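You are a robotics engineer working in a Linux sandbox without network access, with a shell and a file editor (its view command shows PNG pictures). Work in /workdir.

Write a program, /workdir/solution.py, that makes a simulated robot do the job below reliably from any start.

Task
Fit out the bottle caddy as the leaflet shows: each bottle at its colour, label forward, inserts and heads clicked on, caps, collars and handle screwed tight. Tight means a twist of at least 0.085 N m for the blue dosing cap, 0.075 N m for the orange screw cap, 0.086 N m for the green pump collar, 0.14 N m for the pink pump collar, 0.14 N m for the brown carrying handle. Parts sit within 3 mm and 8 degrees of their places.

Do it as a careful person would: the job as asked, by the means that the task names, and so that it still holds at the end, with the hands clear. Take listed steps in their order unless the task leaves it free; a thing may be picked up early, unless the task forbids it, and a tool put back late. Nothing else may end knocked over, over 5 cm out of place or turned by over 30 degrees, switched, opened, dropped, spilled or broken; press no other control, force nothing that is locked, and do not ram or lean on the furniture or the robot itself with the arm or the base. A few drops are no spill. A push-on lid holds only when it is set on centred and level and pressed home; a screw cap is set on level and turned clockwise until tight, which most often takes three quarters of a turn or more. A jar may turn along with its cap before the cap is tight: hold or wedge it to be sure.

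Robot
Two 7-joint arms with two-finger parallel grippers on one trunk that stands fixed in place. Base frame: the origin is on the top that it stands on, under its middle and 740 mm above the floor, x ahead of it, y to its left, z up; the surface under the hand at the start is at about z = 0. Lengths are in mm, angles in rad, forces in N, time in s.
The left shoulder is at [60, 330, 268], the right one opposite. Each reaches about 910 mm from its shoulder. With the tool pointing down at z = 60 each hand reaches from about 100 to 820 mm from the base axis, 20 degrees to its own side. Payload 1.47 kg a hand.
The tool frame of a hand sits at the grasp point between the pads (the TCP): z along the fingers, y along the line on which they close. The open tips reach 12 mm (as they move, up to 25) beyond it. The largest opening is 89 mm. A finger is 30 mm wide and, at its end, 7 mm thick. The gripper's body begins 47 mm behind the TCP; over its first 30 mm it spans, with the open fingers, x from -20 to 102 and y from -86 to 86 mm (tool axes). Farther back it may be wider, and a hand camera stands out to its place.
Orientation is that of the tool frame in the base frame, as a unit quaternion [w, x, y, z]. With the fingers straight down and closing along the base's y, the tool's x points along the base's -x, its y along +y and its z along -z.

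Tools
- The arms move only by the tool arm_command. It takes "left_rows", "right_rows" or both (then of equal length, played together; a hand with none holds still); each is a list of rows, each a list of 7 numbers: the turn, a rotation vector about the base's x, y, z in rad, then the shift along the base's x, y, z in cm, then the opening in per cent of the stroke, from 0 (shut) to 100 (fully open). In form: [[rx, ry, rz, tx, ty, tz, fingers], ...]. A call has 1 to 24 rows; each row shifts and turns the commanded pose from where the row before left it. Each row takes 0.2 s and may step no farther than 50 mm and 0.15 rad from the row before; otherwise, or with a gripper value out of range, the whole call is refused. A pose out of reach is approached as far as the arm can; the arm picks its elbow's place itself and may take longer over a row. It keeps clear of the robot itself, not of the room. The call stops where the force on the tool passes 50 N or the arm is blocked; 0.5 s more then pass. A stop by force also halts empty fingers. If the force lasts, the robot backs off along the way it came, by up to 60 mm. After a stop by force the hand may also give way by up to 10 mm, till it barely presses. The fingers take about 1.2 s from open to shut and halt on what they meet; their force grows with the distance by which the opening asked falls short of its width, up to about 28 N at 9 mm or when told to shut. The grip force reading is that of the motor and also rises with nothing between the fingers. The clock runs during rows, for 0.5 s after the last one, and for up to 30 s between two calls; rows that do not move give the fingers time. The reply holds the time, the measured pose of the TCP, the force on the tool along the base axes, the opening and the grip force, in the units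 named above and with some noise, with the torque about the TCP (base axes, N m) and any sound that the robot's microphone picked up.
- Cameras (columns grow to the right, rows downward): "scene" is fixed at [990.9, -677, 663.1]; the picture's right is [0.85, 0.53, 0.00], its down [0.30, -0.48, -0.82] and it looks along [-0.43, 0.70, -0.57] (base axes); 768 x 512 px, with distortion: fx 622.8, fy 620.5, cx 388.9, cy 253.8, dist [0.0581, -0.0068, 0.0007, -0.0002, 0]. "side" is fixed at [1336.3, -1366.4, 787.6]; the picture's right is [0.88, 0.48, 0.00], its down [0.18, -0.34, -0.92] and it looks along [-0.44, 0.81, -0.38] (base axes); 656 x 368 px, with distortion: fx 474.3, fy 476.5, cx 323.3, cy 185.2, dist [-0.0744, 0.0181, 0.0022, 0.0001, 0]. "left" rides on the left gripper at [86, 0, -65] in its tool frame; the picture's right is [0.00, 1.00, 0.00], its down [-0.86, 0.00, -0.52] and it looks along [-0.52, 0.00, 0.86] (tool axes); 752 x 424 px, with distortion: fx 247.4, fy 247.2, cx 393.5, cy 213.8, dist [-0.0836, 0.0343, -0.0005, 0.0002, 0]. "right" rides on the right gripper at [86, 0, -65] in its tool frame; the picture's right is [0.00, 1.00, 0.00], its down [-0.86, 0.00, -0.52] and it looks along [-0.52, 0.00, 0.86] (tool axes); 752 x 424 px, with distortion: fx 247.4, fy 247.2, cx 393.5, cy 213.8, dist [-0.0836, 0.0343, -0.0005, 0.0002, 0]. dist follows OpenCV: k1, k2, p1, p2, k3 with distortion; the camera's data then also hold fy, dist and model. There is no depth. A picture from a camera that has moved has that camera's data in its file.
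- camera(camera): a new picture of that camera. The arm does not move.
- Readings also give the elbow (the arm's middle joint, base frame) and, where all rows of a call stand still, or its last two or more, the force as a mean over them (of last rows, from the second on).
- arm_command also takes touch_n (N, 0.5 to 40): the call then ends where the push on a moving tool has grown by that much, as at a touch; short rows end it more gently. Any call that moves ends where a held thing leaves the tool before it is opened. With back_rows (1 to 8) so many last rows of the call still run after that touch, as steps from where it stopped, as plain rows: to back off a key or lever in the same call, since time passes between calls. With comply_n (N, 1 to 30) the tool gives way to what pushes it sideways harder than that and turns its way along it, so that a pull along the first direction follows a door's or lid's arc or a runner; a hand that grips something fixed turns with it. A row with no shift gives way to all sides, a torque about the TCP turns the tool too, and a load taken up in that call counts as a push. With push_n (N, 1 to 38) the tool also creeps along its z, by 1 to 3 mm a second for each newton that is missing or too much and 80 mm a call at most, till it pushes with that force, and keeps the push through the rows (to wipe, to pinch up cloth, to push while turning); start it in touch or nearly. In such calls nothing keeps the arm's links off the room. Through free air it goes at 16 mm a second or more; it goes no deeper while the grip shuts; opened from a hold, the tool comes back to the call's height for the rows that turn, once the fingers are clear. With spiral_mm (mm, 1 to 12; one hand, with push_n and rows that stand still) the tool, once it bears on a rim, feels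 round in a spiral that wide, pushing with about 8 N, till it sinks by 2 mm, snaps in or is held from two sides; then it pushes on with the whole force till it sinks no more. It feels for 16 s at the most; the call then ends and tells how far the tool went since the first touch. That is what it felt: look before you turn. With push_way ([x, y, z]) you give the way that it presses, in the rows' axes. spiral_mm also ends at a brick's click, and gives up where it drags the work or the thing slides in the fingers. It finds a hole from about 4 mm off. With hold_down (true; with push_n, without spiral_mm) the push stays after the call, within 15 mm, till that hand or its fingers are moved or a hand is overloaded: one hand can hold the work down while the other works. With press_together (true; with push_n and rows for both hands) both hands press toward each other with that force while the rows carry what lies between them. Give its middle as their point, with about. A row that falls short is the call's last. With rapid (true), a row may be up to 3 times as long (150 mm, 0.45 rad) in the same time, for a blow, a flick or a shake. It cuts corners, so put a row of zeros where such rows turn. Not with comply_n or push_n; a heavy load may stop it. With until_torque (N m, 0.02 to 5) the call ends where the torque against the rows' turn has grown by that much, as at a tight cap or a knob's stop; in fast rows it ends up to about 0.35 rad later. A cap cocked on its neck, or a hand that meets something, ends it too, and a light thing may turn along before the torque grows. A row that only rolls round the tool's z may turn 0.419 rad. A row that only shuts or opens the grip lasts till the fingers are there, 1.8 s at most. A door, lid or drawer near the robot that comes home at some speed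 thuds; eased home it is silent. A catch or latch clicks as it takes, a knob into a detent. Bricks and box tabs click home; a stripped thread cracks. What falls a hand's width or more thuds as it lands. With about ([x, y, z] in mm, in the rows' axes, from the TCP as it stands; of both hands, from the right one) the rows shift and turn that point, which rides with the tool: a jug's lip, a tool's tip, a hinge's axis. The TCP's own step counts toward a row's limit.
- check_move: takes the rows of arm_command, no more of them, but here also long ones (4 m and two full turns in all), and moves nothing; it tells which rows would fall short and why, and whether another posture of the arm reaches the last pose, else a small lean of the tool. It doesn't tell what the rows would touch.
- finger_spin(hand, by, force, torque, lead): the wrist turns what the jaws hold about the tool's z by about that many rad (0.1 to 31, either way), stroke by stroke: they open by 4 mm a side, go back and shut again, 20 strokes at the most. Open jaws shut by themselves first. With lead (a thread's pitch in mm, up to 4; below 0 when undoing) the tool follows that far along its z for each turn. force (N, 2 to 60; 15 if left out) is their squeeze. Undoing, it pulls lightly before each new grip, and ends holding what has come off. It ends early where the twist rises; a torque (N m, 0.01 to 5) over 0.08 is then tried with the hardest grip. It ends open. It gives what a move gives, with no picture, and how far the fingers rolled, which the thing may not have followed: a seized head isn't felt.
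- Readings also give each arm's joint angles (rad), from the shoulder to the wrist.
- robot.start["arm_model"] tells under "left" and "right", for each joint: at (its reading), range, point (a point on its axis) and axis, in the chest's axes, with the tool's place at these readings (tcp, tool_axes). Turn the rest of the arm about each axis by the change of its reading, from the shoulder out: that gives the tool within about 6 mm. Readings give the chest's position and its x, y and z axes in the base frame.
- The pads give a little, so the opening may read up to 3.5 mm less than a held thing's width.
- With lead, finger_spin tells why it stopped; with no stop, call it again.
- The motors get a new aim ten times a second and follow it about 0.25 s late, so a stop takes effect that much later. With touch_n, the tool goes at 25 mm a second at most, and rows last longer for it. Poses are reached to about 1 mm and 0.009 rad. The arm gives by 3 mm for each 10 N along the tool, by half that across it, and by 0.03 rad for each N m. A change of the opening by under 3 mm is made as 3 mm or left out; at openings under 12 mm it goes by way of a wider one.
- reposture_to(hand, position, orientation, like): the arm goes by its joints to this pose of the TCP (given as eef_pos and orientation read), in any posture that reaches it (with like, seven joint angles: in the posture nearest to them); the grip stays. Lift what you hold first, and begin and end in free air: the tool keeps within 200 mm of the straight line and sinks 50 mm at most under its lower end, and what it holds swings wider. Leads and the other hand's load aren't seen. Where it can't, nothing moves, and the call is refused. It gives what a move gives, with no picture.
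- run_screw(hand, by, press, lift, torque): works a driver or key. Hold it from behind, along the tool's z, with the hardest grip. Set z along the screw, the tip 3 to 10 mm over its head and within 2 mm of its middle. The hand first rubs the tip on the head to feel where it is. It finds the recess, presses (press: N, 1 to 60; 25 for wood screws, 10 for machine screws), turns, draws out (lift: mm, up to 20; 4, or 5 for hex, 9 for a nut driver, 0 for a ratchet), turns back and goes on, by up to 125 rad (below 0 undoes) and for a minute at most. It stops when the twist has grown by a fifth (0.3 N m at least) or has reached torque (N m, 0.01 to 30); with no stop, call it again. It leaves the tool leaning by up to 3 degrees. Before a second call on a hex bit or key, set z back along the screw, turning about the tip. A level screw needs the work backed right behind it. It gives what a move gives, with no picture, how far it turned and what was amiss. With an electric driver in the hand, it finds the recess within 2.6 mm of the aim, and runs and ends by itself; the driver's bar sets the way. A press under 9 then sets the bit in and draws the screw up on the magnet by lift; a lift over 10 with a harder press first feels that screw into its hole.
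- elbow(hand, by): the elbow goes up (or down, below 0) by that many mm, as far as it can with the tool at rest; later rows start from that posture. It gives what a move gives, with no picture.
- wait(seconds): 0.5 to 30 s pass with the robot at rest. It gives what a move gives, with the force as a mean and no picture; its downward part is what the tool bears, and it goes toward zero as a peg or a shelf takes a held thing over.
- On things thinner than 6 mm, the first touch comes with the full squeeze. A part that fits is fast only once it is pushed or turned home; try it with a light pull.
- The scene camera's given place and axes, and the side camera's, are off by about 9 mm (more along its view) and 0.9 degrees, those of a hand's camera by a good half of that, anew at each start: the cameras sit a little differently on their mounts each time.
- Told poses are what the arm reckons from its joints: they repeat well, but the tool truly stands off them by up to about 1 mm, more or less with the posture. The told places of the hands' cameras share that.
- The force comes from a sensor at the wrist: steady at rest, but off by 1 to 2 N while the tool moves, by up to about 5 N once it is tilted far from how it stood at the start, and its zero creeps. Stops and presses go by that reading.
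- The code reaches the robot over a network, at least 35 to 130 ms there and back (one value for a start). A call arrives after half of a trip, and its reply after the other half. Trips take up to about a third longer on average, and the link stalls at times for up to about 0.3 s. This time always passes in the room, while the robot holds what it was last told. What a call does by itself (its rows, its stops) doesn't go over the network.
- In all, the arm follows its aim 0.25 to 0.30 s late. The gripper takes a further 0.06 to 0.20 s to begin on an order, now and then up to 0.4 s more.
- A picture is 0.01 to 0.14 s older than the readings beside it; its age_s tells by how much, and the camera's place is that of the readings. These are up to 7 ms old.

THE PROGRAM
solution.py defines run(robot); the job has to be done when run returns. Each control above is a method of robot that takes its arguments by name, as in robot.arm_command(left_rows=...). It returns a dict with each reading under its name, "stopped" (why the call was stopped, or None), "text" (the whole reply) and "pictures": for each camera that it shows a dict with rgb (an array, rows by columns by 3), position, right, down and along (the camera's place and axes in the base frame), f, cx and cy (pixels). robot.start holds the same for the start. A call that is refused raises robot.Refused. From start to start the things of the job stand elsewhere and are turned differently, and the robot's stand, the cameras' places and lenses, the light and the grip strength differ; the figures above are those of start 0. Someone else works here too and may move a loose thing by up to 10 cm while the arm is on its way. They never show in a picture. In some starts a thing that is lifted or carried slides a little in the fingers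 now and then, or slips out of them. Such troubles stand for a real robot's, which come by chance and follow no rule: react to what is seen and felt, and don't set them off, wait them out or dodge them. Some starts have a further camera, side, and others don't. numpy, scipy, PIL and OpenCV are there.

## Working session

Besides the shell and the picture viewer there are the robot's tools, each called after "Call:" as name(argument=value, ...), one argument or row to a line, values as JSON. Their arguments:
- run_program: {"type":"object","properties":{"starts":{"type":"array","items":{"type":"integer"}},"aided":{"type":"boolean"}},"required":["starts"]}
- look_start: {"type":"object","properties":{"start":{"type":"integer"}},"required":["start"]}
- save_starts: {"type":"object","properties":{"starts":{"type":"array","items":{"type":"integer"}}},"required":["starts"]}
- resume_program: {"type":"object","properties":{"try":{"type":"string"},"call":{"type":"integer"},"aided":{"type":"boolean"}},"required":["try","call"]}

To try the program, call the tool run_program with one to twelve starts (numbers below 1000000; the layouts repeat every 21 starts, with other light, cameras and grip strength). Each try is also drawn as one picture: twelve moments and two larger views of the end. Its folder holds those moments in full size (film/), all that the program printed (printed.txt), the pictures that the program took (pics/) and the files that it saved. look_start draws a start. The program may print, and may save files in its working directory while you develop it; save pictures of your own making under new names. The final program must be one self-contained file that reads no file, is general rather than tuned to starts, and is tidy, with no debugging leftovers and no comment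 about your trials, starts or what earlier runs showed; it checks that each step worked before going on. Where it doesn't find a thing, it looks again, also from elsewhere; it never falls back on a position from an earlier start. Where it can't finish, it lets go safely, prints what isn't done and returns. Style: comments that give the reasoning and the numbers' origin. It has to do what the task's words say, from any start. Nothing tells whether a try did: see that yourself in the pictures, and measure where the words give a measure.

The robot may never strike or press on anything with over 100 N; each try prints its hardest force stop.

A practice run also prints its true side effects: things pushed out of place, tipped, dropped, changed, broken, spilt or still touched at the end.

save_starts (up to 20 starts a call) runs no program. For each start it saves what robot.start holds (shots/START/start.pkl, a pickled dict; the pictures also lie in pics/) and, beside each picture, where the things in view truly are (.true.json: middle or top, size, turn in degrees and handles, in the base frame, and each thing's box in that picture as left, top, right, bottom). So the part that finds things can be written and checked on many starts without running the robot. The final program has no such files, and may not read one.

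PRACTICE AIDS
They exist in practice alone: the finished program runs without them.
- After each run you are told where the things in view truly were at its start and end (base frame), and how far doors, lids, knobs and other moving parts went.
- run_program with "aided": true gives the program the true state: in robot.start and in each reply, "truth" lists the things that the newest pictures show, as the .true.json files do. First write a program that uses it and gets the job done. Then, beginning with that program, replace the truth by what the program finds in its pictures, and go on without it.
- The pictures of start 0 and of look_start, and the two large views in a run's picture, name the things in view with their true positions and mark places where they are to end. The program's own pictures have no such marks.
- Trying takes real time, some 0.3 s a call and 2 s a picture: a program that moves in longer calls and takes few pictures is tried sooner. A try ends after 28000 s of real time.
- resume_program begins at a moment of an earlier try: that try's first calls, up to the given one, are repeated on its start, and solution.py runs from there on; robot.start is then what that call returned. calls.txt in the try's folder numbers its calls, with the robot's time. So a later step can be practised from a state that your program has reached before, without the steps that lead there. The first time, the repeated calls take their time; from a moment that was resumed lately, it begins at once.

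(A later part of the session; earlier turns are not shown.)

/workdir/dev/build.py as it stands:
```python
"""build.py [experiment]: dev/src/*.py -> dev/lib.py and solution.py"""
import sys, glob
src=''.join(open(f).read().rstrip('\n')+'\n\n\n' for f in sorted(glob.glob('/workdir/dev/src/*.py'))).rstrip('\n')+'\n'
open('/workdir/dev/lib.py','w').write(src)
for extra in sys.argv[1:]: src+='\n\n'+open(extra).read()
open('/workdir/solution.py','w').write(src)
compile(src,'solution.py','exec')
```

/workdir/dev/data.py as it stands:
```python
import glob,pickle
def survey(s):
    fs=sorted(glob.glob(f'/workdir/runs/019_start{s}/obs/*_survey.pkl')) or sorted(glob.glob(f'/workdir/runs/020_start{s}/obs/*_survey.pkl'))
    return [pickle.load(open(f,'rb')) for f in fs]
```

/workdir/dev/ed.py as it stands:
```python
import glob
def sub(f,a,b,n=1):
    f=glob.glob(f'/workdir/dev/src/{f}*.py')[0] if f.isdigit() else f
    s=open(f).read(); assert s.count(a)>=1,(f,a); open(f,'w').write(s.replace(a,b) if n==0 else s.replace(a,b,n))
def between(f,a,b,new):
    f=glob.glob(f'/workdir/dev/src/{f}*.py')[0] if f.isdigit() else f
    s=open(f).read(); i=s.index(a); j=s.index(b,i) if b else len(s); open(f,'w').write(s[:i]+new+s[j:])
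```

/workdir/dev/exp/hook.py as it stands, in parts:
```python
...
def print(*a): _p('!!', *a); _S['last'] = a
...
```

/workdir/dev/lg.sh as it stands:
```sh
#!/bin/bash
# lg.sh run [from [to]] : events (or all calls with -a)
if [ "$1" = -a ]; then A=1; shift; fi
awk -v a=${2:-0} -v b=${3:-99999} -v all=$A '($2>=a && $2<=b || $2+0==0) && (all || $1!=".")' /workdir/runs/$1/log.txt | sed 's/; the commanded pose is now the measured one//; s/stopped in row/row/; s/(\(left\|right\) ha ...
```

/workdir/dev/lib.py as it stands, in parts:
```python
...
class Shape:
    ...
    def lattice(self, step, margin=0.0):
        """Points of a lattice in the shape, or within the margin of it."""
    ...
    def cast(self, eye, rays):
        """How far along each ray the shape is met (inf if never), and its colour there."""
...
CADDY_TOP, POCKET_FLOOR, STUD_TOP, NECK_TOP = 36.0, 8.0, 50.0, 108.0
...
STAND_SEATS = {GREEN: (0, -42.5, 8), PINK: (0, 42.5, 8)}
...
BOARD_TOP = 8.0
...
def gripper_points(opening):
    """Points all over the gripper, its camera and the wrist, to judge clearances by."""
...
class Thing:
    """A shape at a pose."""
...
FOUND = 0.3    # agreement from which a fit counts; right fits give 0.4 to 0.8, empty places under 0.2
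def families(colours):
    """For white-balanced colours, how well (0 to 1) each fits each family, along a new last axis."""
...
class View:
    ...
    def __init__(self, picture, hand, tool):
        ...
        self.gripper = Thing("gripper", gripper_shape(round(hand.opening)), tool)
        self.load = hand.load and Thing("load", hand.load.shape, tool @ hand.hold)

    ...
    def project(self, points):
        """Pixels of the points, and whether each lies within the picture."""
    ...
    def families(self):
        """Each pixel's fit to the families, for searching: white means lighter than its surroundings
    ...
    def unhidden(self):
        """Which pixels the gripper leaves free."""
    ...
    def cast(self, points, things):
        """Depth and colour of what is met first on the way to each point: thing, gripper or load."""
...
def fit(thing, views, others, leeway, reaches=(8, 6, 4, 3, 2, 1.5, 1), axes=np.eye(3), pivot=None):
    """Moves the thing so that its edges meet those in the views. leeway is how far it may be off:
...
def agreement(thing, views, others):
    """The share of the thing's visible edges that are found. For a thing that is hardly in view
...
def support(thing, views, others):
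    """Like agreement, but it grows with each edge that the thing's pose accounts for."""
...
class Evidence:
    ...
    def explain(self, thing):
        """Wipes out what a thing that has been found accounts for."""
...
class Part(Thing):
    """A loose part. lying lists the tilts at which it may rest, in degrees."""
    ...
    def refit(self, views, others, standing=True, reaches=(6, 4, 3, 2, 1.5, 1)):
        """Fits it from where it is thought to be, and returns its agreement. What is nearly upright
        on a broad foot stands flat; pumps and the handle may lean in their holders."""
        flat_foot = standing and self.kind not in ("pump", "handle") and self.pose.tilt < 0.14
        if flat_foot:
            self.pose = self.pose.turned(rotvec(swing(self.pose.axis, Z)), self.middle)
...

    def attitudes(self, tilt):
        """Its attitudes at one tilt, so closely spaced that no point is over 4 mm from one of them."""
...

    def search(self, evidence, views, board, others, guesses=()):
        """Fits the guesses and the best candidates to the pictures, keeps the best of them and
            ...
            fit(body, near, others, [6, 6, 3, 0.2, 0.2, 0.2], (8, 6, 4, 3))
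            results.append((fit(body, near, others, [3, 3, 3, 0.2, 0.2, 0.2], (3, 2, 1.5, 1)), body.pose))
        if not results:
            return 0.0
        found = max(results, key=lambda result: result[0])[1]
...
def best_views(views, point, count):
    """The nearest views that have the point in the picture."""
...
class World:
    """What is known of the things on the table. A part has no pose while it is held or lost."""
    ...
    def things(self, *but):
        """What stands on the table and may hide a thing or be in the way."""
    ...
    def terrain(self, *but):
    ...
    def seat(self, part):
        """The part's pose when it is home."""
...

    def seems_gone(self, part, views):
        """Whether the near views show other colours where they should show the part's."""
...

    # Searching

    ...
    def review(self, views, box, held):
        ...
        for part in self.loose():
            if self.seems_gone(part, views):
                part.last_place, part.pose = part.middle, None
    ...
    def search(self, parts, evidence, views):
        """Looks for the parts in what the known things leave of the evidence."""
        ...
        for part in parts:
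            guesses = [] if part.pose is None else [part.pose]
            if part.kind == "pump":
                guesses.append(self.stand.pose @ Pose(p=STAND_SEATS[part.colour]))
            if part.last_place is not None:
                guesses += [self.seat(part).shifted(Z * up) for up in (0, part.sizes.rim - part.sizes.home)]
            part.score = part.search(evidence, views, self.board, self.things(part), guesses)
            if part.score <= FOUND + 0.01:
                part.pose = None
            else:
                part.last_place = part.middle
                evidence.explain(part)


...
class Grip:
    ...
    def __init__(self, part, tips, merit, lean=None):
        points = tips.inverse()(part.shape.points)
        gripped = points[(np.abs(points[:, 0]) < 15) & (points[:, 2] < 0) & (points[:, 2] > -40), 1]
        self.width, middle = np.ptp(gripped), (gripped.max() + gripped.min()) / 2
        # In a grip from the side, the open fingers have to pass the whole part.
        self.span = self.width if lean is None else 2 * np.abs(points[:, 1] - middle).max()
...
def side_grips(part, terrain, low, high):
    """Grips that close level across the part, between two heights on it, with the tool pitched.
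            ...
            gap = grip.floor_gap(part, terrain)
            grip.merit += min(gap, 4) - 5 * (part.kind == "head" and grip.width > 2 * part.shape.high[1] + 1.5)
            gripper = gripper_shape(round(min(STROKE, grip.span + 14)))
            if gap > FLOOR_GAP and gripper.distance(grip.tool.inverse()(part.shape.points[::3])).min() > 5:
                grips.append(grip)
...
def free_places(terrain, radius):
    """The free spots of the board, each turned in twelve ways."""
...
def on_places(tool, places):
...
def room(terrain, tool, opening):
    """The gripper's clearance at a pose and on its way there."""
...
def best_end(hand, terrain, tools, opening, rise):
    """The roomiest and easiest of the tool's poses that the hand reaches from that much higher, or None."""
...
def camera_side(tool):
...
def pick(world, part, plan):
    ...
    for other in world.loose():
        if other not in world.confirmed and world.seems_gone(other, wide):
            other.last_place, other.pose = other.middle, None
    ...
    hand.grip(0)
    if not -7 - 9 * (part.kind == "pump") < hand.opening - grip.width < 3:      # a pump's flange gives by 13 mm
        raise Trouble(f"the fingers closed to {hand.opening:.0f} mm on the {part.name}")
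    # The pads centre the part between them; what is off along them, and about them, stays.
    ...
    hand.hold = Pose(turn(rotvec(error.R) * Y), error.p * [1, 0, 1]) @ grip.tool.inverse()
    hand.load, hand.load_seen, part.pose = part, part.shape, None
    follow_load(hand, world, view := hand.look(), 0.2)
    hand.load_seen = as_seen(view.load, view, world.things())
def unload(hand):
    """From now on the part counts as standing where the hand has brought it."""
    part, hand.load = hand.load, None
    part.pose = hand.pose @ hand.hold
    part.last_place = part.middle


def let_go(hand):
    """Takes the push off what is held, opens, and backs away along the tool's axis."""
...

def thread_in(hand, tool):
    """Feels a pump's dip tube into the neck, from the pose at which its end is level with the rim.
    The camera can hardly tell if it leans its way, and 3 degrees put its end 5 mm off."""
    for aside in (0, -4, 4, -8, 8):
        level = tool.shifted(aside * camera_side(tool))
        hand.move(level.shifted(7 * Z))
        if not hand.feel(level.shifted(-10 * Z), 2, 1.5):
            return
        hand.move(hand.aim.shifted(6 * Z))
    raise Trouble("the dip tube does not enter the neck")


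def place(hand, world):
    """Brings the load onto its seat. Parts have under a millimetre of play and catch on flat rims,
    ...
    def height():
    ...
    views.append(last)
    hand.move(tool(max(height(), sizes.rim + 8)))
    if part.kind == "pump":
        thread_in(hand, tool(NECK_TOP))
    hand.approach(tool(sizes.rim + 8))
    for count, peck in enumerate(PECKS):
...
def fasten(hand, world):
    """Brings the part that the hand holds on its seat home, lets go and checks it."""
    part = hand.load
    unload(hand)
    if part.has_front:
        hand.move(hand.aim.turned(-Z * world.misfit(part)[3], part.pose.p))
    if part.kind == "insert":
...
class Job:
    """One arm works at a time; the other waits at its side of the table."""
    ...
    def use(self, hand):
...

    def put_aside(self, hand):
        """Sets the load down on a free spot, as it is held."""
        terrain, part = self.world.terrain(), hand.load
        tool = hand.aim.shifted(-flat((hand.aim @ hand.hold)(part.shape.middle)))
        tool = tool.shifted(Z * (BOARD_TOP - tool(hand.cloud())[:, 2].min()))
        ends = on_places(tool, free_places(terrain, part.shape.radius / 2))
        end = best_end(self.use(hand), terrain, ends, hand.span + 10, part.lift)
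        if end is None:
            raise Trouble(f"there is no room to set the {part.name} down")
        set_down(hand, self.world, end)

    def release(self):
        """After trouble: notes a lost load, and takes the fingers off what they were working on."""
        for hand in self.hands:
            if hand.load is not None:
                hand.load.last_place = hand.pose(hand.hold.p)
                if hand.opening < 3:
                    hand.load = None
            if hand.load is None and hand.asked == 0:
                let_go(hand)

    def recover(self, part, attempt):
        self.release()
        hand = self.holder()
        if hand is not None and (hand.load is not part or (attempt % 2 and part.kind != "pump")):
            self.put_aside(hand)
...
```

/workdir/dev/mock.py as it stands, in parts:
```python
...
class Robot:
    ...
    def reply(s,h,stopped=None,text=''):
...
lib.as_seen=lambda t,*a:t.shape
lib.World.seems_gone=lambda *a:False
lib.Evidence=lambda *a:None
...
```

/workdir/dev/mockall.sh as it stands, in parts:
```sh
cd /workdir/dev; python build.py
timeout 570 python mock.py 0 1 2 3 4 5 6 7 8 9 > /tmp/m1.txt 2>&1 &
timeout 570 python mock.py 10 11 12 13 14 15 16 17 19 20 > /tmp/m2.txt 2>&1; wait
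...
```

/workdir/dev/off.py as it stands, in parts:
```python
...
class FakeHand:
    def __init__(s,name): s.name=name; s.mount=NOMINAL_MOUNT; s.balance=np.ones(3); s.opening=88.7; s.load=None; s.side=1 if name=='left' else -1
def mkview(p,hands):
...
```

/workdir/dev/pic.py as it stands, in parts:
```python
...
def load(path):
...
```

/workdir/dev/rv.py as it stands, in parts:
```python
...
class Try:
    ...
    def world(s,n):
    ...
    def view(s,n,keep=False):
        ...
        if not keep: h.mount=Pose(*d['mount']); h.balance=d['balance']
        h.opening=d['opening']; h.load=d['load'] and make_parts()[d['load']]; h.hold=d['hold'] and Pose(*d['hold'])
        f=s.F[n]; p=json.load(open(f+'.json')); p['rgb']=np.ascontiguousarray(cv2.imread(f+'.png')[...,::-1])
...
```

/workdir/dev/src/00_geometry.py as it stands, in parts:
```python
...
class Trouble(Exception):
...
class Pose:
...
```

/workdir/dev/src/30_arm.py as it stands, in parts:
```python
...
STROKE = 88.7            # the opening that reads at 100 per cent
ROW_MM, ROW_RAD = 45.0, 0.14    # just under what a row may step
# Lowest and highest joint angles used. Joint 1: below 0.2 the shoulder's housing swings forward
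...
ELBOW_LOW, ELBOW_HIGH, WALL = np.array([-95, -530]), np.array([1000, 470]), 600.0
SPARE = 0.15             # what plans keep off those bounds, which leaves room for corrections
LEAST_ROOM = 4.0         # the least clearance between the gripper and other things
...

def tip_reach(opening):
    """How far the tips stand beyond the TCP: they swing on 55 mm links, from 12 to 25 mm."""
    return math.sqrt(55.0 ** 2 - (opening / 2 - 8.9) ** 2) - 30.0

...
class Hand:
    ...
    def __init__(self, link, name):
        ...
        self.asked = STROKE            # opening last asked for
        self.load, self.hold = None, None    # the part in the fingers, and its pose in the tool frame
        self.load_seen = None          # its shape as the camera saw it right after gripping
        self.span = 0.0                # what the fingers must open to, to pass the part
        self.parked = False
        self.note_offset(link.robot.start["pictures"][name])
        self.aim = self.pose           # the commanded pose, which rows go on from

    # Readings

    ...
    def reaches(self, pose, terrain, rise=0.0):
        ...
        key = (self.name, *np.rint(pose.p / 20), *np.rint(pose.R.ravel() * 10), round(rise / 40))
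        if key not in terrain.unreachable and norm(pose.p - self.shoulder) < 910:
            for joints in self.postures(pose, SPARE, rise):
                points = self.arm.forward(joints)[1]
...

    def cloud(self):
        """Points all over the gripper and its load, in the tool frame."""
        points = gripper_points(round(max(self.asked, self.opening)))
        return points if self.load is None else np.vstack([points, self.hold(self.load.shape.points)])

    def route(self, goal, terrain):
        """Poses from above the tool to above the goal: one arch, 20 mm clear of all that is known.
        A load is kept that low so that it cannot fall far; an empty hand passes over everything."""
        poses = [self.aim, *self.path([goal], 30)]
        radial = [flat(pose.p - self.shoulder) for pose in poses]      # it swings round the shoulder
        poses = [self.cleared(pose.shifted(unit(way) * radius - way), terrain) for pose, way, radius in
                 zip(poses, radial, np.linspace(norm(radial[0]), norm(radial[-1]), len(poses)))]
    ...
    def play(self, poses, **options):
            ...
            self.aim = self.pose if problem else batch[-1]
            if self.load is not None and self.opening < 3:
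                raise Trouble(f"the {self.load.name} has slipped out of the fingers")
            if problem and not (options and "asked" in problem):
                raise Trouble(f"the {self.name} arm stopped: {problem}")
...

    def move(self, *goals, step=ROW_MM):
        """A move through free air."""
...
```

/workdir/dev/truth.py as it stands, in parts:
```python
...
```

```bash
cd /workdir; W=150 bash dev/lg.sh -a 032_start16 599 604;  W=150 bash dev/lg.sh -a 032_start10 496 507; echo; W=170 bash dev/lg.sh 032_start11 828 875; echo; W=170 bash dev/lg.sh 032_start9 500 526; python dev/jumps.py 032
```

```text
. 599 854s camera left
< 599 854s follow_load left 0.69>0.70 d[0.5 -0.1 -0.0] r[0.1 0.5 0.0] err[-1.3 1.6 -1.5] t0/3 y77/75
< 599 854s refit_caddy True [423.2 -61.0 8.0] t0.0 y1.5 err[0.2 1.0 -0.0] t0/0 y91/92
< 599 854s refit_bottle green bottle 0.66 [424.5 -110.8 14.0] t0.0 y-0.3 err[-0.3 1.2 -1.9] t0/0 y90/92
. 600 855s l arm 1 [423.8 -110.9 249.8] F [-0.2 0.3 -0.5] Tz0.010 o12.7 j1 1.09 j7 0.07 
. 601 856s l arm 1 [424.4 -111.2 239.4] F [0.1 0.1 -0.1] Tz-0.010 o12.7 j1 1.09 j7 0.07 
. 602 859s l arm 12 {'touch_n': 2} [423.9 -110.5 221.8] F [0.1 0.3 -0.1] Tz0.000 o12.7 j1 1.09 j7 0.07 
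. 603 861s l arm 4 {'touch_n': 6} [424.7 -111.2 205.9] F [0.1 0.3 -0.1] Tz0.000 o12.7 j1 1.08 j7 0.07 row 3 : TOUCH; the commanded pose now lies on th
!! 603 861s green pump: the left hand has met something on its way
> 603 861s recover green pump
> 603 861s review
. 604 862s l arm 3 [423.9 -110.9 250.3] F [0.3 0.3 -0.5] Tz-0.020 o12.7 j1 1.08 j7 0.07 
. 496 754s l arm 6 [395.7 142.5 239.3] F [0.2 -0.4 -0.3] Tz0.000 o12.9 j1 1.25 j7 -0.21 
. 497 756s l arm 9 [373.4 -73.6 180.5] F [-0.2 0.7 0.1] Tz-0.010 o12.9 j1 1.43 j7 0.04 
. 498 757s l arm 1 [373.0 -73.4 180.5] F [-0.2 0.0 0.3] Tz-0.010 o12.9 j1 1.43 j7 0.04 
. 499 757s camera left
. 500 759s l arm 4 [423.4 -122.2 250.2] F [0.0 -0.2 0.4] Tz-0.010 o12.9 j1 1.31 j7 -0.01 
. 501 760s l arm 1 [423.2 -122.0 250.6] F [-0.3 -0.1 0.6] Tz-0.010 o12.9 j1 1.31 j7 -0.01 
. 502 760s camera left
< 502 760s follow_load left 0.68>0.67 d[0.0 0.1 -0.1] r[-0.1 -0.0 -0.0] err[-0.8 1.3 -1.8] t0/3 y106/99
< 502 760s refit_caddy True [424.1 -71.6 8.0] t0.0 y0.7 err[1.2 -0.6 0.0] t0/0 y91/91
< 502 760s refit_bottle green bottle 0.71 [425.0 -122.3 14.5] t0.0 y-0.6 err[1.2 -0.3 -1.4] t0/0 y89/91
. 503 761s l arm 1 [424.7 -123.1 250.2] F [-0.4 0.0 0.1] Tz-0.010 o12.9 j1 1.31 j7 -0.01 
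. 504 762s l arm 1 [425.0 -122.1 239.7] F [-0.1 0.1 0.0] Tz-0.010 o12.9 j1 1.31 j7 -0.01 
. 505 766s l arm 12 {'touch_n': 2} [425.3 -122.5 222.6] F [-0.3 -0.1 0.2] Tz0.000 o12.9 j1 1.31 j7 -0.01 
. 506 767s l arm 4 {'touch_n': 6} [425.6 -122.9 206.2] F [-0.4 0.2 0.7] Tz-0.010 o12.9 j1 1.33 j7 -0.04 row 3 : TOUCH; the commanded pose now lies on 
!! 506 767s green pump: the left hand has met something on its way
> 506 767s recover green pump
> 506 767s review
. 507 769s l arm 3 [425.4 -122.8 252.0] F [0.0 0.0 0.1] Tz-0.010 o12.9 j1 1.31 j7 -0.02 

< 837 1177s refit green collar 0.59 nv2 [531.3 111.8 7.4] t0.0 y70.1 err[0.3 1.8 -0.9] t0/0 y160/-28
< 842 1183s refit green collar 0.37 nv3 [531.4 111.8 7.5] t0.0 y70.1 err[-5.6 -69.2 -0.8] t0/0 y160/-77
!! 843 1185s green collar: the fingers closed to 0 mm on the green collar
> 843 1185s recover green collar
> 846 1188s review
< 859 1206s refit_caddy True [426.1 -69.7 8.0] t0.0 y0.2 err[0.2 0.3 -0.0] t0/0 y90/90
< 859 1206s search green collar board 0.60 [536.5 181.8 6.8] t1.8 y0.5 err[-0.3 1.0 -1.5] t2/0 y91/-77
< 859 1206s best_plan green collar left lean 2>0 width 28 open 42 cpu 135
> 859 1206s pick green collar
< 868 1222s refit green collar 0.64 nv2 [537.6 182.5 7.6] t0.0 y0.5 err[0.6 1.5 -0.7] t0/0 y91/-77
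< 873 1226s refit green collar 0.64 nv3 [537.6 182.5 7.6] t0.0 y0.5 err[0.6 1.5 -0.7] t0/0 y91/-77

< 500 685s refit_caddy True [430.3 -47.3 8.0] t0.0 y31.5 err[-0.6 -0.3 -0.0] t0/0 y121/122
< 500 685s refit_bottle blue bottle 0.77 [492.5 -149.1 14.3] t0.0 y32.8 err[-1.3 -1.0 -1.7] t0/0 y123/123
< 500 685s refit blue cap 0.67 nv3 [493.4 -148.6 102.6] t2.1 y31.5 err[-0.0 -0.4 -1.3] t2/0 y121/-94
< 500 685s look_over right blue cap 1.1 -0.7 lean 2.1 turn -0.0 err[-0.0 -0.4 -1.3] t2/0 y121/-94
## 500 685s orange cap cpu 107
< 500 685s best_plan orange cap right lean 1>0 width 31 open 45 cpu 107
> 500 685s pick orange cap
< 509 694s refit orange cap 0.28 nv2 [589.1 -212.7 7.2] t0.0 y-5.1 err[53.1 14.3 -1.2] t0/0 y85/76
!! 509 694s orange cap: the orange cap is not where it was
> 509 694s recover orange cap
> 509 694s review
< 523 713s refit_caddy True [430.6 -46.2 8.0] t0.0 y31.5 err[-0.3 0.8 -0.0] t0/0 y122/122
< 523 713s search orange cap board 0.72 [535.2 -226.4 7.5] t0.9 y167.5 err[-0.6 0.4 -0.9] t1/0 y-103/76
< 523 713s best_plan orange cap right lean 1>0 width 31 open 45 cpu 119
> 523 713s pick orange cap
032_start10 green head 887-911 [ 0  0 -5]
032_start11 green collar 837-842 [ 6 71  0]; green head 1084-1107 [ 0  0 -4]
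032_start14 
032_start15 pink pump 804-813 [ 38 -22  -5]; pink pump 853-857 [-16  -1   0]
032_start16 brown handle 981-990 [2 3 0]
032_start17 
032_start18 
032_start9 orange cap 506-509 [-54 -15   0]
```

```bash
cd /workdir; cat runs/03[012]*/log.txt | awk '$1=="##"{p=$4" "$5} $4=="follow_load"{split($6,a,">"); printf "%s %s %s\n", a[2], a[1], p}' | sort -n | awk '{n++; if ($1<0.42) print}END{print n}' | head -50 | column -c 160; cat dev/src/22_search.py | sed -n 1,94p
```

```text
class Evidence:
    """For each cell of a box, how far the views agree that a colour family shows in its direction.

    Inside a thing all views agree, around it only some, so its shape stands out."""

    CELL = 4.0

    def __init__(self, views, low, high):
        self.low = np.array(low, float)
        self.size = np.ceil((np.array(high) - self.low) / self.CELL).astype(int)
        self.fits = np.zeros((PRINT + 1, *self.size), np.float32)
        total = np.full(self.size, 0.15, np.float32)     # what few or far views show counts less
        layer = np.indices((*self.size[:2], 1)).reshape(3, -1).T * self.CELL + self.low
        for view in views:
            fits, free = view.families(), view.unhidden()
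            for k in range(self.size[2]):
                points = layer + k * self.CELL * Z
                pixels, seen = view.project(points)
                columns, rows = np.where(seen[:, None], pixels + 0.5, 0).astype(int).T
                weight = seen * free[rows, columns] / (0.5 + ((points - view.pose.p) ** 2).sum(axis=1) / 300 ** 2)
                self.fits[..., k] += (fits[rows, columns].T * weight).reshape(-1, *self.size[:2])
                total[..., k] += weight.reshape(self.size[:2])
        self.fits /= total
        self.fits **= 2

    def cells(self, points):
        return np.clip(np.rint((points - self.low) / self.CELL).astype(int), 0, self.size - 1)

    def explain(self, thing):
        """Wipes out what a thing that has been found accounts for."""
        cells = self.cells(thing.pose(thing.shape.lattice(3, margin=5)))
        self.fits[:GREY, cells[:, 0], cells[:, 1], cells[:, 2]] = 0

    def rectangle(self, shape, colour, foot, yaws):
        """The pose of a box that stands at a known height: where the level of its top has the
        colour just inside its border and not just outside."""
        plan = self.fits[colour, :, :, self.cells(Z * (foot + shape.pieces[0].corners[:, 2].max() - 2))[2]]
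        span = math.ceil(shape.radius / self.CELL) + 3
        grid = (np.indices((2 * span + 1, 2 * span + 1, 1)).reshape(3, -1).T - [span, span, 0]) * self.CELL
        found = []
        for yaw in yaws:
            outside = (np.abs(grid @ turn(Z * yaw)) - shape.high)[:, :2].max(axis=1)
            kernel = (-outside * np.exp(-(outside / 7) ** 2)).reshape(2 * span + 1, -1).astype(np.float32)
            scores = cv2.filter2D(plan, -1, kernel, borderType=cv2.BORDER_REPLICATE)
            cell = np.unravel_index(scores.argmax(), scores.shape)
            found.append((scores.max(), yaw, *(np.array(cell) * self.CELL + self.low[:2])))
        _, yaw, x, y = max(found)
        return Pose(turn(Z * yaw), [x, y, foot])

    def leaflets(self, limit):
        """Likely poses of the leaflet, with its foot behind that x: lines along its border, none outside."""
        def border(gap):
            return np.array([(gap, y, 2) for y in np.linspace(-210, 210, 25)] + [
                (-up / math.sqrt(3), side * (210 + gap), up + 2) for side in (-1, 1) for up in np.linspace(0, 120, 13)])

        origins = np.array(list(itertools.product(np.arange(220, limit, 4), np.arange(-200, 200, 4), [0])))
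        found = []
        for yaw in np.arange(-0.3, 0.3, 0.015):
            on, outside = (self.fits[PRINT][tuple(self.cells(origins[:, None] + border(gap) @ turn(Z * yaw).T).T)]
                           for gap in (0, 12))
            scores = (np.sqrt(on) - np.sqrt(outside)).mean(axis=0)
            found.append((scores.max(), yaw, scores.argmax()))
        return [Pose(turn(Z * yaw), origins[best]) for _, yaw, best in sorted(found)[-4:]]

    def candidates(self, shape, attitudes, board, raised, count):
        """The best distinct poses of a shape that rests on the board or the table, or is raised
        above them by so much at the most."""
        inside, around = shape.lattice(2), shape.lattice(3, margin=9)
        around = around[shape.distance(around) > 4]
        inside, around = (points[np.random.default_rng(0).permutation(len(points))[:200]] for points in (inside, around))
        colours = np.array([piece.colour for piece in shape.solids])[
            np.argmin([piece.distance(inside) for piece in shape.solids], axis=0)]
        main = np.bincount(colours).argmax()
        anchor = inside[np.argmin(shape.distance(inside) + 1e3 * (colours != main))]
        seeds = np.argwhere(self.fits[main] > 0.12) * self.CELL + self.low
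        lowest_floor, highest_floor = (BOARD_TOP * board.covers(seeds, way * shape.radius) for way in (-1, 1))
        found = []
        for R in attitudes:
            lowest = (shape.corners @ R.T)[:, 2].min()
            origins = seeds - R @ anchor
            origins = origins[(origins[:, 2] + lowest > lowest_floor - 2.5) & (origins[:, 2] + lowest < highest_floor + raised + 2.5)]
            if len(origins):
                above = around[(around @ R.T)[:, 2] > lowest + 2]
                a, b = (np.moveaxis(self.cells(origins[:, None] + points @ R.T), -1, 0) for points in (inside, above))
                scores = self.fits[colours, a[0], a[1], a[2]].mean(axis=1) - self.fits[main, b[0], b[1], b[2]].mean(axis=1)
                for _ in range(3):
                    best = origins[scores.argmax()]
                    found.append((scores.max(), Pose(R, best)))
                    scores[np.linalg.norm(origins - best, axis=1) < 25] = -1
        chosen, ends = [], [shape.middle * 0, shape.middle * 2]
        for score, pose in sorted(found, key=lambda pair: -pair[0]):
            if len(chosen) < count and all(np.abs(pose(ends) - other(ends)).max() > 4 + 0.2 * shape.height for _, other in chosen):
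                chosen.append((score, pose))
        return chosenbash: column: command not found
```

```bash
cd /workdir; for d in runs/03[012]*; do awk -v r=$(basename $d) '$1=="##"{p=$4" "$5} $4=="follow_load"{split($6,a,">"); printf "%s %s %s %s:%s\n", a[2], a[1], p, r, $2}' $d/log.txt; done | sort -n | awk '{n++; if ($1<0.42) printf "%s | ", $0}END{print n}' | sed 's/_start/_/g' | cut -c1-2500
```

```text
0.11 0.11 pink pump 032_18:692 | 0.14 0.14 green head 032_11:1040 | 0.16 0.05 green head 030_7:1045 | 0.17 0.18 pink pump 032_14:754 | 0.18 0.11 pink pump 030_12:642 | 0.21 0.07 green head 030_7:1048 | 0.22 0.09 green head 030_7:1042 | 0.23 0.20 blue cap 030_12:444 | 0.24 0.12 pink pump 030_4:612 | 0.24 0.29 green head 031_13:483 | 0.25 0.05 pink pump 030_7:650 | 0.25 0.23 blue cap 032_9:450 | 0.25 0.23 pink pump 030_3:756 | 0.26 0.10 pink pump 030_0:691 | 0.26 0.11 green head 031_38:447 | 0.26 0.24 blue cap 032_14:560 | 0.26 0.27 green head 030_13:911 | 0.26 0.27 pink pump 032_10:592 | 0.26 0.28 green head 030_3:1019 | 0.27 0.29 green head 031_3:421 | 0.28 0.28 blue bottle 032_14:97 | 0.28 0.28 green head 031_30:472 | 0.28 0.28 green head 031_30:477 | 0.29 0.24 blue cap 030_7:440 | 0.29 0.24 green head 030_7:969 | 0.29 0.25 blue cap 032_18:489 | 0.29 0.26 green pump 032_11:586 | 0.29 0.27 green pump 030_13:658 | 0.30 0.20 orange bottle 032_14:285 | 0.30 0.24 pink pump 030_5:631 | 0.31 0.26 blue cap 030_3:531 | 0.31 0.26 green head 030_5:949 | 0.31 0.28 green head 031_38:491 | 0.31 0.31 green head 030_0:1014 | 0.32 0.29 blue cap 030_13:516 | 0.32 0.29 blue cap 032_15:559 | 0.32 0.31 green pump 030_0:632 | 0.32 0.31 green pump 031_35:265 | 0.33 0.27 blue cap 032_11:445 | 0.33 0.30 green pump 032_18:629 | 0.33 0.34 blue cap 030_0:491 | 0.34 0.21 orange bottle 032_14:290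 | 0.34 0.24 pink pump 032_10:581 | 0.34 0.25 pink head 030_3:953 | 0.34 0.27 pink pump 032_11:691 | 0.34 0.31 green head 031_12:392 | 0.34 0.32 green pump 030_7:580 | 0.34 0.38 green head 031_7:483 | 0.35 0.08 pink pump 030_7:672 | 0.35 0.13 pink pump 032_9:720 | 0.35 0.20 green head 030_12:1207 | 0.35 0.23 pink pump 030_7:706 | 0.35 0.31 blue cap 032_16:453 | 0.35 0.31 green head 030_12:962 | 0.35 0.34 green head 030_0:954 | 0.35 0.34 orange insert 032_11:384 | 0.35 0.42 green collar 031_35:391 | 0.36 0.19 pink pump 030_7:641 | 0.36 0.21 pink pump 032_9:675 | 0.36 0.29 green pump 031_30:322 | 0.36 0.35 green head 031_7:435 | 0.36 0.35 green pump 030_5:567 | 0.36 0.36 green pump 030_3:692 | 0.36 0.36 pink collar 032_11:735 | 0.37 0.33 green head 030_13:969 | 0.37 0.34 green head 031_30:465 | 0.37 0.35 green pump 032_15:702 | 0.38 0.25 pink pump 030_8:575 | 0.38 0.35 green head 030_12:1249 | 0.38 0.35 green pump 031_38:259 | 0.38 0.36 green pump 032_18:636 | 0.38 0.37 green head 032_18:1058 | 0.38 0.38 pink pump 030_0:701 | 0.38 0.40 green pump 030_8:513 | 0.39 0.33 green pump 031_18:282 | 0.3
```

```bash
cd /workdir; cat > dev/a_.py <<'EOF'
import glob,re
for f in sorted(glob.glob('/workdir/runs/03[012]*/log.txt')):
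    o=None; start=None; out=[]
    for l in open(f):
        w=l.split()
        if not w: continue
        if w[0]=='##': part=' '.join(w[3:5])
        m=re.search(r' o([\d.]+) j1',l)
        if m:
            o=float(m.group(1))
            if start is not None:
                if o>start+4: 
                    if start-low>1.5: out.append('%s@%s %.0f>%.0f'%(part,n,start,low))
                    start=None
                else: low=min(low,o)
        if w[0]=='>' and w[3] in('place','set_down') and start is None: start=low=o; n=w[1]
    print(f.split('/')[-2],out)
EOF
python dev/a_.py | grep -v "\[\]"; grep -h "best_plan pink pump" runs/032*/log.txt | grep -v None | cut -d' ' -f7-12 | sort | uniq -c; for s in 9 10 11 14 18; do awk '$1=="##"{p=$4" "$5} p=="pink pump" && $1=="."{match($0,/ o[0-9.]+/); if (RSTART) {v=substr($0,RSTART+2,RLENGTH-2); v=int(v+.5); if (v!=l) printf "%s ", v; l=v}} END{print ""}' runs/032_start$s/log.txt; done
```

```text
031_start35 ['green collar@293 22>13']
031_start7 ['green head@435 16>0']
032_start10 ['pink pump@521 42>13']
      1 pump left lean 0>0 width 28
      1 pump left lean 0>0 width 33
      1 pump left lean 15>15 width 5
      3 pump left lean 27>56 width 34
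      1 pump left lean 35>48 width 34
      1 pump left lean 49>34 width 34
      1 pump left lean 5>0 width 13
      1 pump left lean 6>0 width 13
      2 pump left lean 7>0 width 13
      1 pump right lean 49>34 width 34
23 49 17 45 42 48 21 44 
23 48 21 44 
22 48 18 44 48 21 44 
23 48 21 44 
23 48 22 44 
```

```bash
cd /workdir/dev; python - <<'EOF'
from ed import *
# load shift
sub('30','''        self.load, self.hold = None, None    # the part in the fingers, and its pose in the tool frame
        self.load_seen = None          # its shape as the camera saw it right after gripping
''','''        self.load, self.hold = None, None    # the part in the fingers, and its pose in the tool frame if known
        self.load_seen = None          # its shape as the camera saw it right after gripping
        self.load_width = 0.0          # the opening that read then
''')
between('30','''    def cloud(self):''','    def route(','''    def cloud(self):
        """Points all over the gripper and its load, in the tool frame. A load that has slipped may
        stand out by its whole length in any direction."""
        points = gripper_points(round(max(self.asked, self.opening)))
        if self.load is None:
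            return points
        if self.hold is None:
            return np.vstack([points, BALL * self.load.shape.height + Z * 15])
        return np.vstack([points, self.hold(self.load.shape.points)])

''')
sub('30','''

def tip_reach(''','''BALL = Rotation.random(400, random_state=0).apply(Z)      # points all over a ball of radius 1


def tip_reach(''')
sub('30','''            if self.load is not None and self.opening < 3:
                raise Trouble(f"the {self.load.name} has slipped out of the fingers")
''','''            self.check_load(reply)
''')
sub('30','''    def move(self, *goals''','''    def check_load(self, reply):
        """A load that lets the fingers close further has slipped: out of them, or to some other place in them."""
        if self.hold is not None and (self.opening < max(EMPTY, self.load_width - 5) or "left the tool" in str(reply["stopped"])):
            self.hold = None
            raise Trouble(f"the {self.load.name} has slipped")

    def move(self, *goals''')
sub('30','''        self.aim = self.pose
        if reply["stopped"]:''','''        self.aim = self.pose
        self.check_load(reply)
        if reply["stopped"]:''')
sub('30','''ROW_MM, ROW_RAD''','''EMPTY = 1.2              # less reads only with nothing in the fingers; the thinnest thing, a dip tube, reads 3
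ROW_MM, ROW_RAD''')
sub('20','self.load = hand.load and Thing(','self.load = hand.hold and Thing(')
sub('50','''    part, hand.load = hand.load, None
    part.pose = hand.pose @ hand.hold
    part.last_place = part.middle
''','''    part = hand.load
    part.pose = hand.pose @ hand.hold
    part.last_place, hand.load, hand.hold = part.middle, None, None
''')
sub('50','''    hand.load, hand.load_seen, part.pose = part, part.shape, None
''','''    hand.load, hand.load_seen, hand.load_width, part.pose = part, part.shape, hand.opening, None
''')
sub('50','''    if not -7 - 9 * (part.kind == "pump") < hand.opening - grip.width < 3:      # a pump's flange gives by 13 mm
''','''    give = 16 if part.kind == "pump" else 7      # the pads give by 3.5 mm, and a pump by 13 mm
    if not max(EMPTY, grip.least_width - give) < hand.opening < grip.width + 3:
''')
between('60','    def put_aside(','    def recover(','''    def put_aside(self, hand):
        """Lowers the load over a free spot until it touches, however it is held, and lets go."""
        terrain, part, hand.hold = self.world.terrain(), hand.load, None
        tool = hand.aim.shifted(Z * (BOARD_TOP + 2 - hand.aim(gripper_points(round(hand.span)))[:, 2].min()) - flat(hand.aim.p))
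        end = best_end(self.use(hand), terrain, on_places(tool, free_places(terrain, 20)), hand.span + 10, part.lift)
        if end is None:
            raise Trouble(f"there is no room to set the {part.name} down")
        hand.travel(end, terrain, end)
        hand.move(end.at_height(hand.aim.p[2]))
        hand.feel(end, 3, 2)
        part.last_place, hand.load = hand.pose.p, None
        let_go(hand)

    def release(self):
        """After trouble: notes a lost load, and takes the fingers off what they were working on."""
        for hand in self.hands:
            if hand.load is not None:
                hand.load.last_place = hand.pose.p
                if hand.opening < EMPTY:
                    hand.load = hand.hold = None
            if hand.load is None and hand.asked == 0:
                let_go(hand)

''')
sub('60','(hand.load is not part or (attempt','(hand.load is not part or hand.hold is None or (attempt')
# grips at a pad's edge
sub('45','''        gripped = points[(np.abs(points[:, 0]) < 15) & (points[:, 2] < 0) & (points[:, 2] > -40), 1]
        self.width, middle = np.ptp(gripped), (gripped.max() + gripped.min()) / 2
''','''        within = np.min([15 - np.abs(points[:, 0]), -points[:, 2], 40 + points[:, 2]], axis=0)     # the pads' border
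        gripped = points[within > 0, 1]
        self.width, middle = np.ptp(gripped), (gripped.max() + gripped.min()) / 2
        self.least_width = np.ptp(points[within > min(3, within.max() / 2), 1])      # should the very border miss
''')
sub('45','''            grip.merit += min(gap, 4) - 5 * (part.kind == "head" and grip.width > 2 * part.shape.high[1] + 1.5)
''','''            grip.merit += min(gap, 4) - 5 * (part.kind == "head" and grip.width > 2 * part.shape.high[1] + 1.5)
            grip.merit -= 0.4 * (grip.width - grip.least_width)
''')
# the other arm
sub('30','''        if key not in terrain.unreachable and norm(pose.p - self.shoulder) < 910:
''','''        across = (-self.side * pose(np.outer([0, -250], Z))[:, 1]).max()      # of the fingers and the wrist
        if key not in terrain.unreachable and norm(pose.p - self.shoulder) < 910 and across < FARTHEST_ACROSS:
''')
sub('30','''SPARE = 0.15 ''','''FARTHEST_ACROSS = 230.0  # how far a hand goes past the middle: 100 mm short of the other arm's shoulder
SPARE = 0.15 ''')
# pump upright, thread in
sub('26','''        """Fits it from where it is thought to be, and returns its agreement. What is nearly upright
        on a broad foot stands flat; pumps and the handle may lean in their holders."""
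        flat_foot = standing and self.kind not in ("pump", "handle") and self.pose.tilt < 0.14
''','''        """Fits it from where it is thought to be, and returns its agreement. What is nearly upright
        rests flat on its foot or flange; only the handle may lean on its peg."""
        flat_foot = standing and self.kind != "handle" and self.pose.tilt < 0.14
''')
between('50','def thread_in(','def place(','''def thread_in(hand, tool):
    """Feels a pump's dip tube down through the neck until the tool is at the pose. The camera can
    hardly tell if it leans its way, and 3 degrees put its end 5 mm off."""
    for aside in (0, -3, 3, -6, 6, -9, 9):
        goal = tool.shifted(aside * camera_side(tool))
        hand.move(goal.at_height(hand.aim.p[2]))
        if not hand.feel(goal, 2, 1.5):
            return
        hand.move(hand.aim.shifted(6 * Z))
    raise Trouble("the dip tube does not enter the neck")


''')
sub('50','''    hand.move(tool(max(height(), sizes.rim + 8)))
    if part.kind == "pump":
        thread_in(hand, tool(NECK_TOP))
''','''    hand.move(tool(max(height(), sizes.rim + 8)))
    if part.kind == "pump":
        thread_in(hand, tool(sizes.rim + 8))
''')
# search
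between('40','    def seems_gone(','    # Searching','')
sub('40','self.seems_gone(part, views)','part.seems_gone(views, self.things(part))')
sub('50','world.seems_gone(other, wide)','other.seems_gone(wide, world.things(other))')
sub('26','''    def attitudes(''','''    def seems_gone(self, views, others):
        """Whether the near views show other colours where they should show the part's."""
        points = self.pose(self.shape.lattice(4))
        shown = [0.7] * 12      # a part that is hardly in view stays where it was
        for view in best_views(views, self.middle, 4):
            pixels, inside = view.project(points)
            depth, colour = view.cast(points, [self])
            inside &= depth < np.minimum(400, view.cast(points, others)[0])
            inside[inside] = view.unhidden()[tuple(pixels[inside, ::-1].astype(int).T)]
            if inside.any():
                colours = view.colours(pixels[inside])
                glare = smoothstep(colours.max(axis=1), 0.7, 0.85)
                shown += list(np.maximum(glare, families(colours)[np.arange(len(colours)), colour[inside]]))
        return np.mean(shown) < 0.55      # a part in its place gives 0.8 or more

    def attitudes(''')
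sub('26','''            results.append((fit(body, near, others, [3, 3, 3, 0.2, 0.2, 0.2], (3, 2, 1.5, 1)), body.pose))
        if not results:''','''            fit(body, near, others, [3, 3, 3, 0.2, 0.2, 0.2], (3, 2, 1.5, 1))
            results.append((support(body, near, others), body.pose))
        if not results:''')
between('40','''            guesses = [] if part.pose is None''',None,'''            guesses = [] if part.pose is None else [part.pose]
            if part.kind == "pump" and part.last_place is None:
                guesses.append(self.stand.pose @ Pose(p=STAND_SEATS[part.colour]))
            if part.last_place is not None and norm(flat(part.last_place - self.seat(part).p)) < 50:
                guesses += [self.seat(part).shifted(Z * up) for up in (0, part.sizes.rim - part.sizes.home)]
            others = self.things(part)
            if part.search(evidence, views, self.board, others, guesses) <= FOUND + 0.01 or part.seems_gone(views, others):
                part.pose = None
            else:
                part.last_place = part.middle
                evidence.explain(part)
''')
sub('/workdir/dev/mock.py','lib.World.seems_gone','lib.Part.seems_gone')
sub('/workdir/dev/off.py',"s.load=None;","s.load=s.hold=None;")
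sub('/workdir/dev/rv.py',"h.hold=d['hold'] and Pose(*d['hold'])","h.hold=d['load'] and d['hold'] and Pose(*d['hold'])")
EOF
python build.py; cat t_survey.py; cat /tmp/sv.sh; grep -n "class Pose" -A12 src/00_geometry.py | head -30
```

```text
from off import *
import resource
for s in map(int,sys.argv[1:]):
    hands,views=load_views(s); w=World(); t=time.time(); w.read_survey(views); T=truth(s); line=[]
    for n,p in w.parts.items():
        tr=T[NAMES[n]]
        if p.pose is None: line.append('%s NONE %.2f;'%(n,p.score)); continue
        d=boxmid(p)-tr['centre']; dt=np.degrees(p.pose.tilt)-tr['tilt']
        dy=np.degrees(wrap(heading(p.pose.R[:,1])-np.radians(tr['yaw']))) if p.kind in('bottle','head') and tr['tilt']<5 else 0
        if norm(d)>3.2 or abs(dt)>7 or p.score<0.42 or abs(dy)>6: line.append('%s %.2f %s t%.0f y%.0f;'%(n[0]+n.split()[1][:3],p.score,d.round(0),dt,dy))
    save_world(f'/workdir/dev/cache/w{s}.pkl',w,hands)
    print(s,'%.0fs %dMB'%(time.time()-t,resource.getrusage(0).ru_maxrss/1024),*line,flush=True)
cd /workdir/dev; (python t_survey.py 0 1 2 3 4 5 6 7 8 9 > /tmp/s1.txt 2>&1 &  python t_survey.py 10 11 12 13 14 15 16 17 19 20 > /tmp/s2.txt 2>&1; wait); cat /tmp/s1.txt /tmp/s2.txt | cut -c1-250
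84:class Pose:
85-    """A rigid placement: rotation R (its columns are the axes) and position p."""
86-
87-    def __init__(self, R=None, p=(0, 0, 0)):
88-        self.R = np.eye(3) if R is None else np.asarray(R, float)
89-        self.p = np.array(p, float)
90-
91-    def __matmul__(self, other):
92-        return Pose(self.R @ other.R, self.R @ other.p + self.p)
93-
94-    def __call__(self, points):
95-        return np.asarray(points, float) @ self.R.T + self.p
96-
```

```bash
cd /workdir/dev; python - <<'EOF'
from ed import *
sub('/workdir/dev/t_survey.py','for s in map(int','''_s=lib.Part.search
def _s2(self,*a):
    self.score=_s(self,*a); return self.score
lib.Part.search=_s2
for s in map(int''')
EOF
cp -r cache /tmp/cache_bak; cp /tmp/sv.sh sv.sh; nohup bash sv.sh > /tmp/sv.out 2>&1 &
sleep 575; cat /tmp/s1.txt /tmp/s2.txt | cut -c1-200
```

```text
0 54s 308MB
1 56s 330MB bcap 0.49 [ 2.  1. -3.] t0 y0;
2 55s 330MB
3 56s 330MB bcap 0.48 [ 0. -1. -3.] t2 y0;
4 57s 330MB
5 58s 330MB
6 57s 330MB
7 58s 330MB
8 57s 330MB bcap 0.69 [-1.  1. -3.] t1 y0;
9 54s 330MB ghea 0.67 [ 0.  0. -2.] t7 y7;
10 55s 280MB ghea 0.60 [ 1. -0. -2.] t3 y9;
11 51s 280MB phea 0.39 [ 0.  1. -1.] t1 y1; ghea 0.59 [-0.  2. -2.] t1 y-9;
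12 53s 291MB
13 58s 333MB
14 57s 333MB bcap 0.46 [ 1. -0. -3.] t1 y0;
15 57s 333MB phea 0.39 [ 0. -1.  0.] t3 y-0;
16 55s 333MB
17 57s 333MB
19 60s 333MB
20 57s 333MB
```

```bash
cd /workdir/dev
bash mockall.sh 2>&1 | cut -c1-240
```

```text
0 t1559 cpu41 19 250 1189 j1 0.21 j7 2.74  B t90 r 35>55 r20; I t29 r 15>32 r20; P t84 l 27>57 r20; H t82 l 27>55 r20
1 t1530 cpu42 19 256 1203 j1 0.27 j7 2.74  P t84 l 0>0 r20; P t84 r 49>35 r20; H t90 l 0>0 r14; H t90 l 35>55 r20
2 t1484 cpu37 8 236 1108 j1 0.24 j7 2.86  P t83 l 0>0 r10; P t83 r 55>28 r20; H t85 r 49>36 r14
B: no way was found to grip the B
B: no way was found to grip the B
FAIL Trouble('the B could not be fitted')
3 t339 cpu15 10 73 285 j1 0.28 j7 2.70  
4 t1445 cpu36 15 232 1107 j1 0.24 j7 2.75  B t91 r 35>56 r20; P t85 l 49>36 r11
5 t1468 cpu36 15 240 1127 j1 0.28 j7 2.74  P t83 l 55>28 r18; green collar t27 l 15>42 r20; H t88 l 55>33 r4
6 t1412 cpu32 13 226 1070 j1 0.23 j7 2.75  P t84 l 27>57 r20; H t83 l 42>41 r15
7 t1531 cpu37 22 250 1189 j1 0.21 j7 2.74  I t25 r 15>28 r20; P t83 l 27>56 r20; green head t92 l 35>33 r20; H t84 r 42>42 r20
8 t1467 cpu37 18 236 1125 j1 0.24 j7 2.77  P t84 l 27>57 r20; H t91 l 15>15 r20; H t91 l 35>56 r20
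9 t1513 cpu44 15 256 1193 j1 0.16 j7 2.75  P t83 l 0>0 r20; P t83 l 27>56 r13; H t88 l 0>0 r20; H t88 l 35>53 r20
10 t1581 cpu42 23 260 1231 j1 0.22 j7 2.76  B t91 r 30>30 r20; B t91 r 55>36 r20; I t41 r 15>50 r20; P t84 l 35>49 r20; H t85 r 35>50 r13
11 t1421 cpu37 10 232 1090 j1 0.20 j7 2.75  P t84 l 0>0 r19; P t84 l 55>29 r17
12 t1498 cpu38 17 250 1171 j1 0.20 j7 2.75  I t69 l 0>39 r20; P t84 l 27>57 r20; pink head t90 l 15>39 r20; H t88 r 42>46 r14
13 t1680 cpu54 23 280 1314 j1 0.17 j7 2.74  orange bottle t90 r 0>0 r20; orange bottle t90 r 35>55 r20; I t25 r 15>28 r20; P t91 l 0>0 r20; P t91 r 55>36 r20; H t91 l 15>15 r20; H t91 l 35>56 r20
14 t1648 cpu48 21 274 1282 j1 0.21 j7 2.77  I t30 r 15>33 r20; P t83 l 27>56 r20; green collar t24 l 15>33 r20; pink head t26 l 26>0 r20; H t88 r 0>0 r15; H t88 r 55>33 r20
15 t1623 cpu48 25 270 1279 j1 0.24 j7 2.73  B t90 r 55>35 r20; I t35 r 0>11 r10; P t83 l 15>15 r10; P t83 r 55>28 r20; H t84 l 27>57 r17
16 t1439 cpu36 15 236 1113 j1 0.26 j7 2.75  P t84 l 49>35 r6; H t88 l 0>0 r20; H t88 l 35>53 r20
17 t1616 cpu40 21 270 1267 j1 0.25 j7 2.75  B t91 r 55>36 r20; I t26 r 15>29 r20; P t83 l 27>56 r20; green head t90 l 0>0 r20; green head t90 l 27>39 r20; H t91 l 35>56 r14
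19 t1553 cpu38 23 256 1210 j1 0.21 j7 2.81  B t91 r 15>15 r20; B t91 r 42>49 r20; P t84 l 27>57 r18; H t91 l 0>0 r14; H t91 l 35>56 r20
20 t1620 cpu43 21 270 1270 j1 0.21 j7 2.82  B t90 r 30>30 r20; B t90 r 55>35 r20; I t35 l 15>38 r20; P t85 l 35>50 r15; H t91 l 0>0 r20; H t91 l 35>56 r20
```

```bash
cd /workdir/dev; cat > a_.py <<'EOF'
import mock, lib, collections
from off import *
n=3
rb=mock.Robot(n); job=lib.Job(rb); w=job.world
P=pickle.load(open(f'/workdir/dev/cache/w{n}.pkl','rb'))[0]
for th in (w.board,w.caddy,w.stand,w.leaflet,*w.parts.values()): th.pose=P[th.name]
for p in w.parts.values():
    if p.kind=='bottle' and p.name!='blue bottle': p.pose=w.seat(p); w.fitted.append(p)
p=w.parts['blue bottle']; T=w.terrain(p); print(p.pose.p,p.pose.axis,p.middle,'leaflet',w.leaflet.pose.p,np.degrees(heading(w.leaflet.pose.R[:,0])),'board',w.board.pose.p, truth(n)['blue bottle']['centre'])
G=side_grips(p,T,10,90); c=collections.Counter(); h=job.hands[0]
for g in G:
    tool=p.pose@g.tool
    c[(round(np.degrees(angle_between(tool.axis,-Z))*np.sign(-tool.axis@p.pose.axis)), int(np.sign(tool.R[:,0]@p.pose.axis)), 'room' if room(T,tool,g.span+8)>=4 else '', 'pos' if any(True for _ in h.postures(tool,0.0)) else '', 'R' if h.reaches(tool,T,130) else '')]+=1
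for k in sorted(c): print(k,c[k])
for r in (190,210,230,250,270):
    for z in (30,):
        best=[]
        for side in np.arange(0,360,45):
            tool=Pose(pointing_down(np.radians(side)),h.shoulder*[1,1,0]+r*toward(heading(p.middle-h.shoulder))+Z*z)
            for j in h.postures(tool,-0.3): best.append((round(h.arm.margin(j),2),side,j.round(2).tolist()))
        print(r,max(best,default=None))
print(h.shoulder, rb.start['arm_model']['right']['range'])
EOF
python a_.py
```

```text
[ 298.78 -251.56   20.47] [-0.62 -0.78 -0.  ] [ 267.7  -290.82   20.38] leaflet [297.76  13.45   0.01] -1.0401012576418287 board [484.79  21.94  -0.  ] [268.0, -289.0, 22.0]
(-30, -1, '', 'pos', 'R') 73
(-30, 1, '', '', '') 4
(-30, 1, '', 'pos', '') 69
(-15, -1, '', 'pos', '') 24
(-15, -1, '', 'pos', 'R') 41
(-15, -1, 'room', 'pos', '') 20
(-15, 1, '', 'pos', '') 65
(-15, 1, 'room', 'pos', '') 20
(0, -1, '', 'pos', '') 45
(0, -1, 'room', '', '') 32
(0, -1, 'room', 'pos', '') 19
(0, 1, '', '', '') 16
(0, 1, '', 'pos', '') 29
(0, 1, 'room', '', '') 51
(15, -1, '', '', '') 20
(15, -1, 'room', '', '') 70
(15, 1, '', '', '') 20
(15, 1, 'room', '', '') 70
(27, -1, '', '', '') 7
(27, -1, 'room', '', '') 73
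(27, 1, '', '', '') 7
(27, 1, 'room', '', '') 73
(35, -1, '', '', '') 6
(35, -1, 'room', '', '') 64
(35, 1, '', '', '') 6
(35, 1, 'room', '', '') 64
(42, -1, '', '', '') 6
(42, -1, 'room', '', '') 59
(42, 1, '', '', '') 3
(42, 1, 'room', '', '') 17
(49, -1, '', '', '') 3
(49, -1, 'room', '', '') 52
(55, -1, '', '', '') 1
(55, -1, 'room', '', '') 45
190 (np.float64(-0.05), np.int64(270), [0.9, -0.93, -1.2, 3.13, -1.2, 0.93, 2.46])
210 (np.float64(0.02), np.int64(315), [0.9, -0.67, -1.08, 3.08, -1.02, 0.7, 1.61])
230 (np.float64(0.06), np.int64(315), [0.9, -0.5, -0.99, 3.04, -0.85, 0.56, 1.52])
250 (np.float64(0.16), np.int64(315), [1.2, -0.61, -1.29, 2.94, -1.05, 0.69, 1.68])
270 (np.float64(0.2), np.int64(315), [1.2, -0.41, -1.22, 2.9, -0.82, 0.54, 1.54])
[  59.93 -329.91  267.9 ] [[-3.05433, 3.05433], [-2.02458, 2.05949], [-3.05433, 3.05433], [-0.05236, 3.15905], [-3.05433, 3.05433], [-1.65806, 3.10669], [-3.05433, 3.05433]]
```

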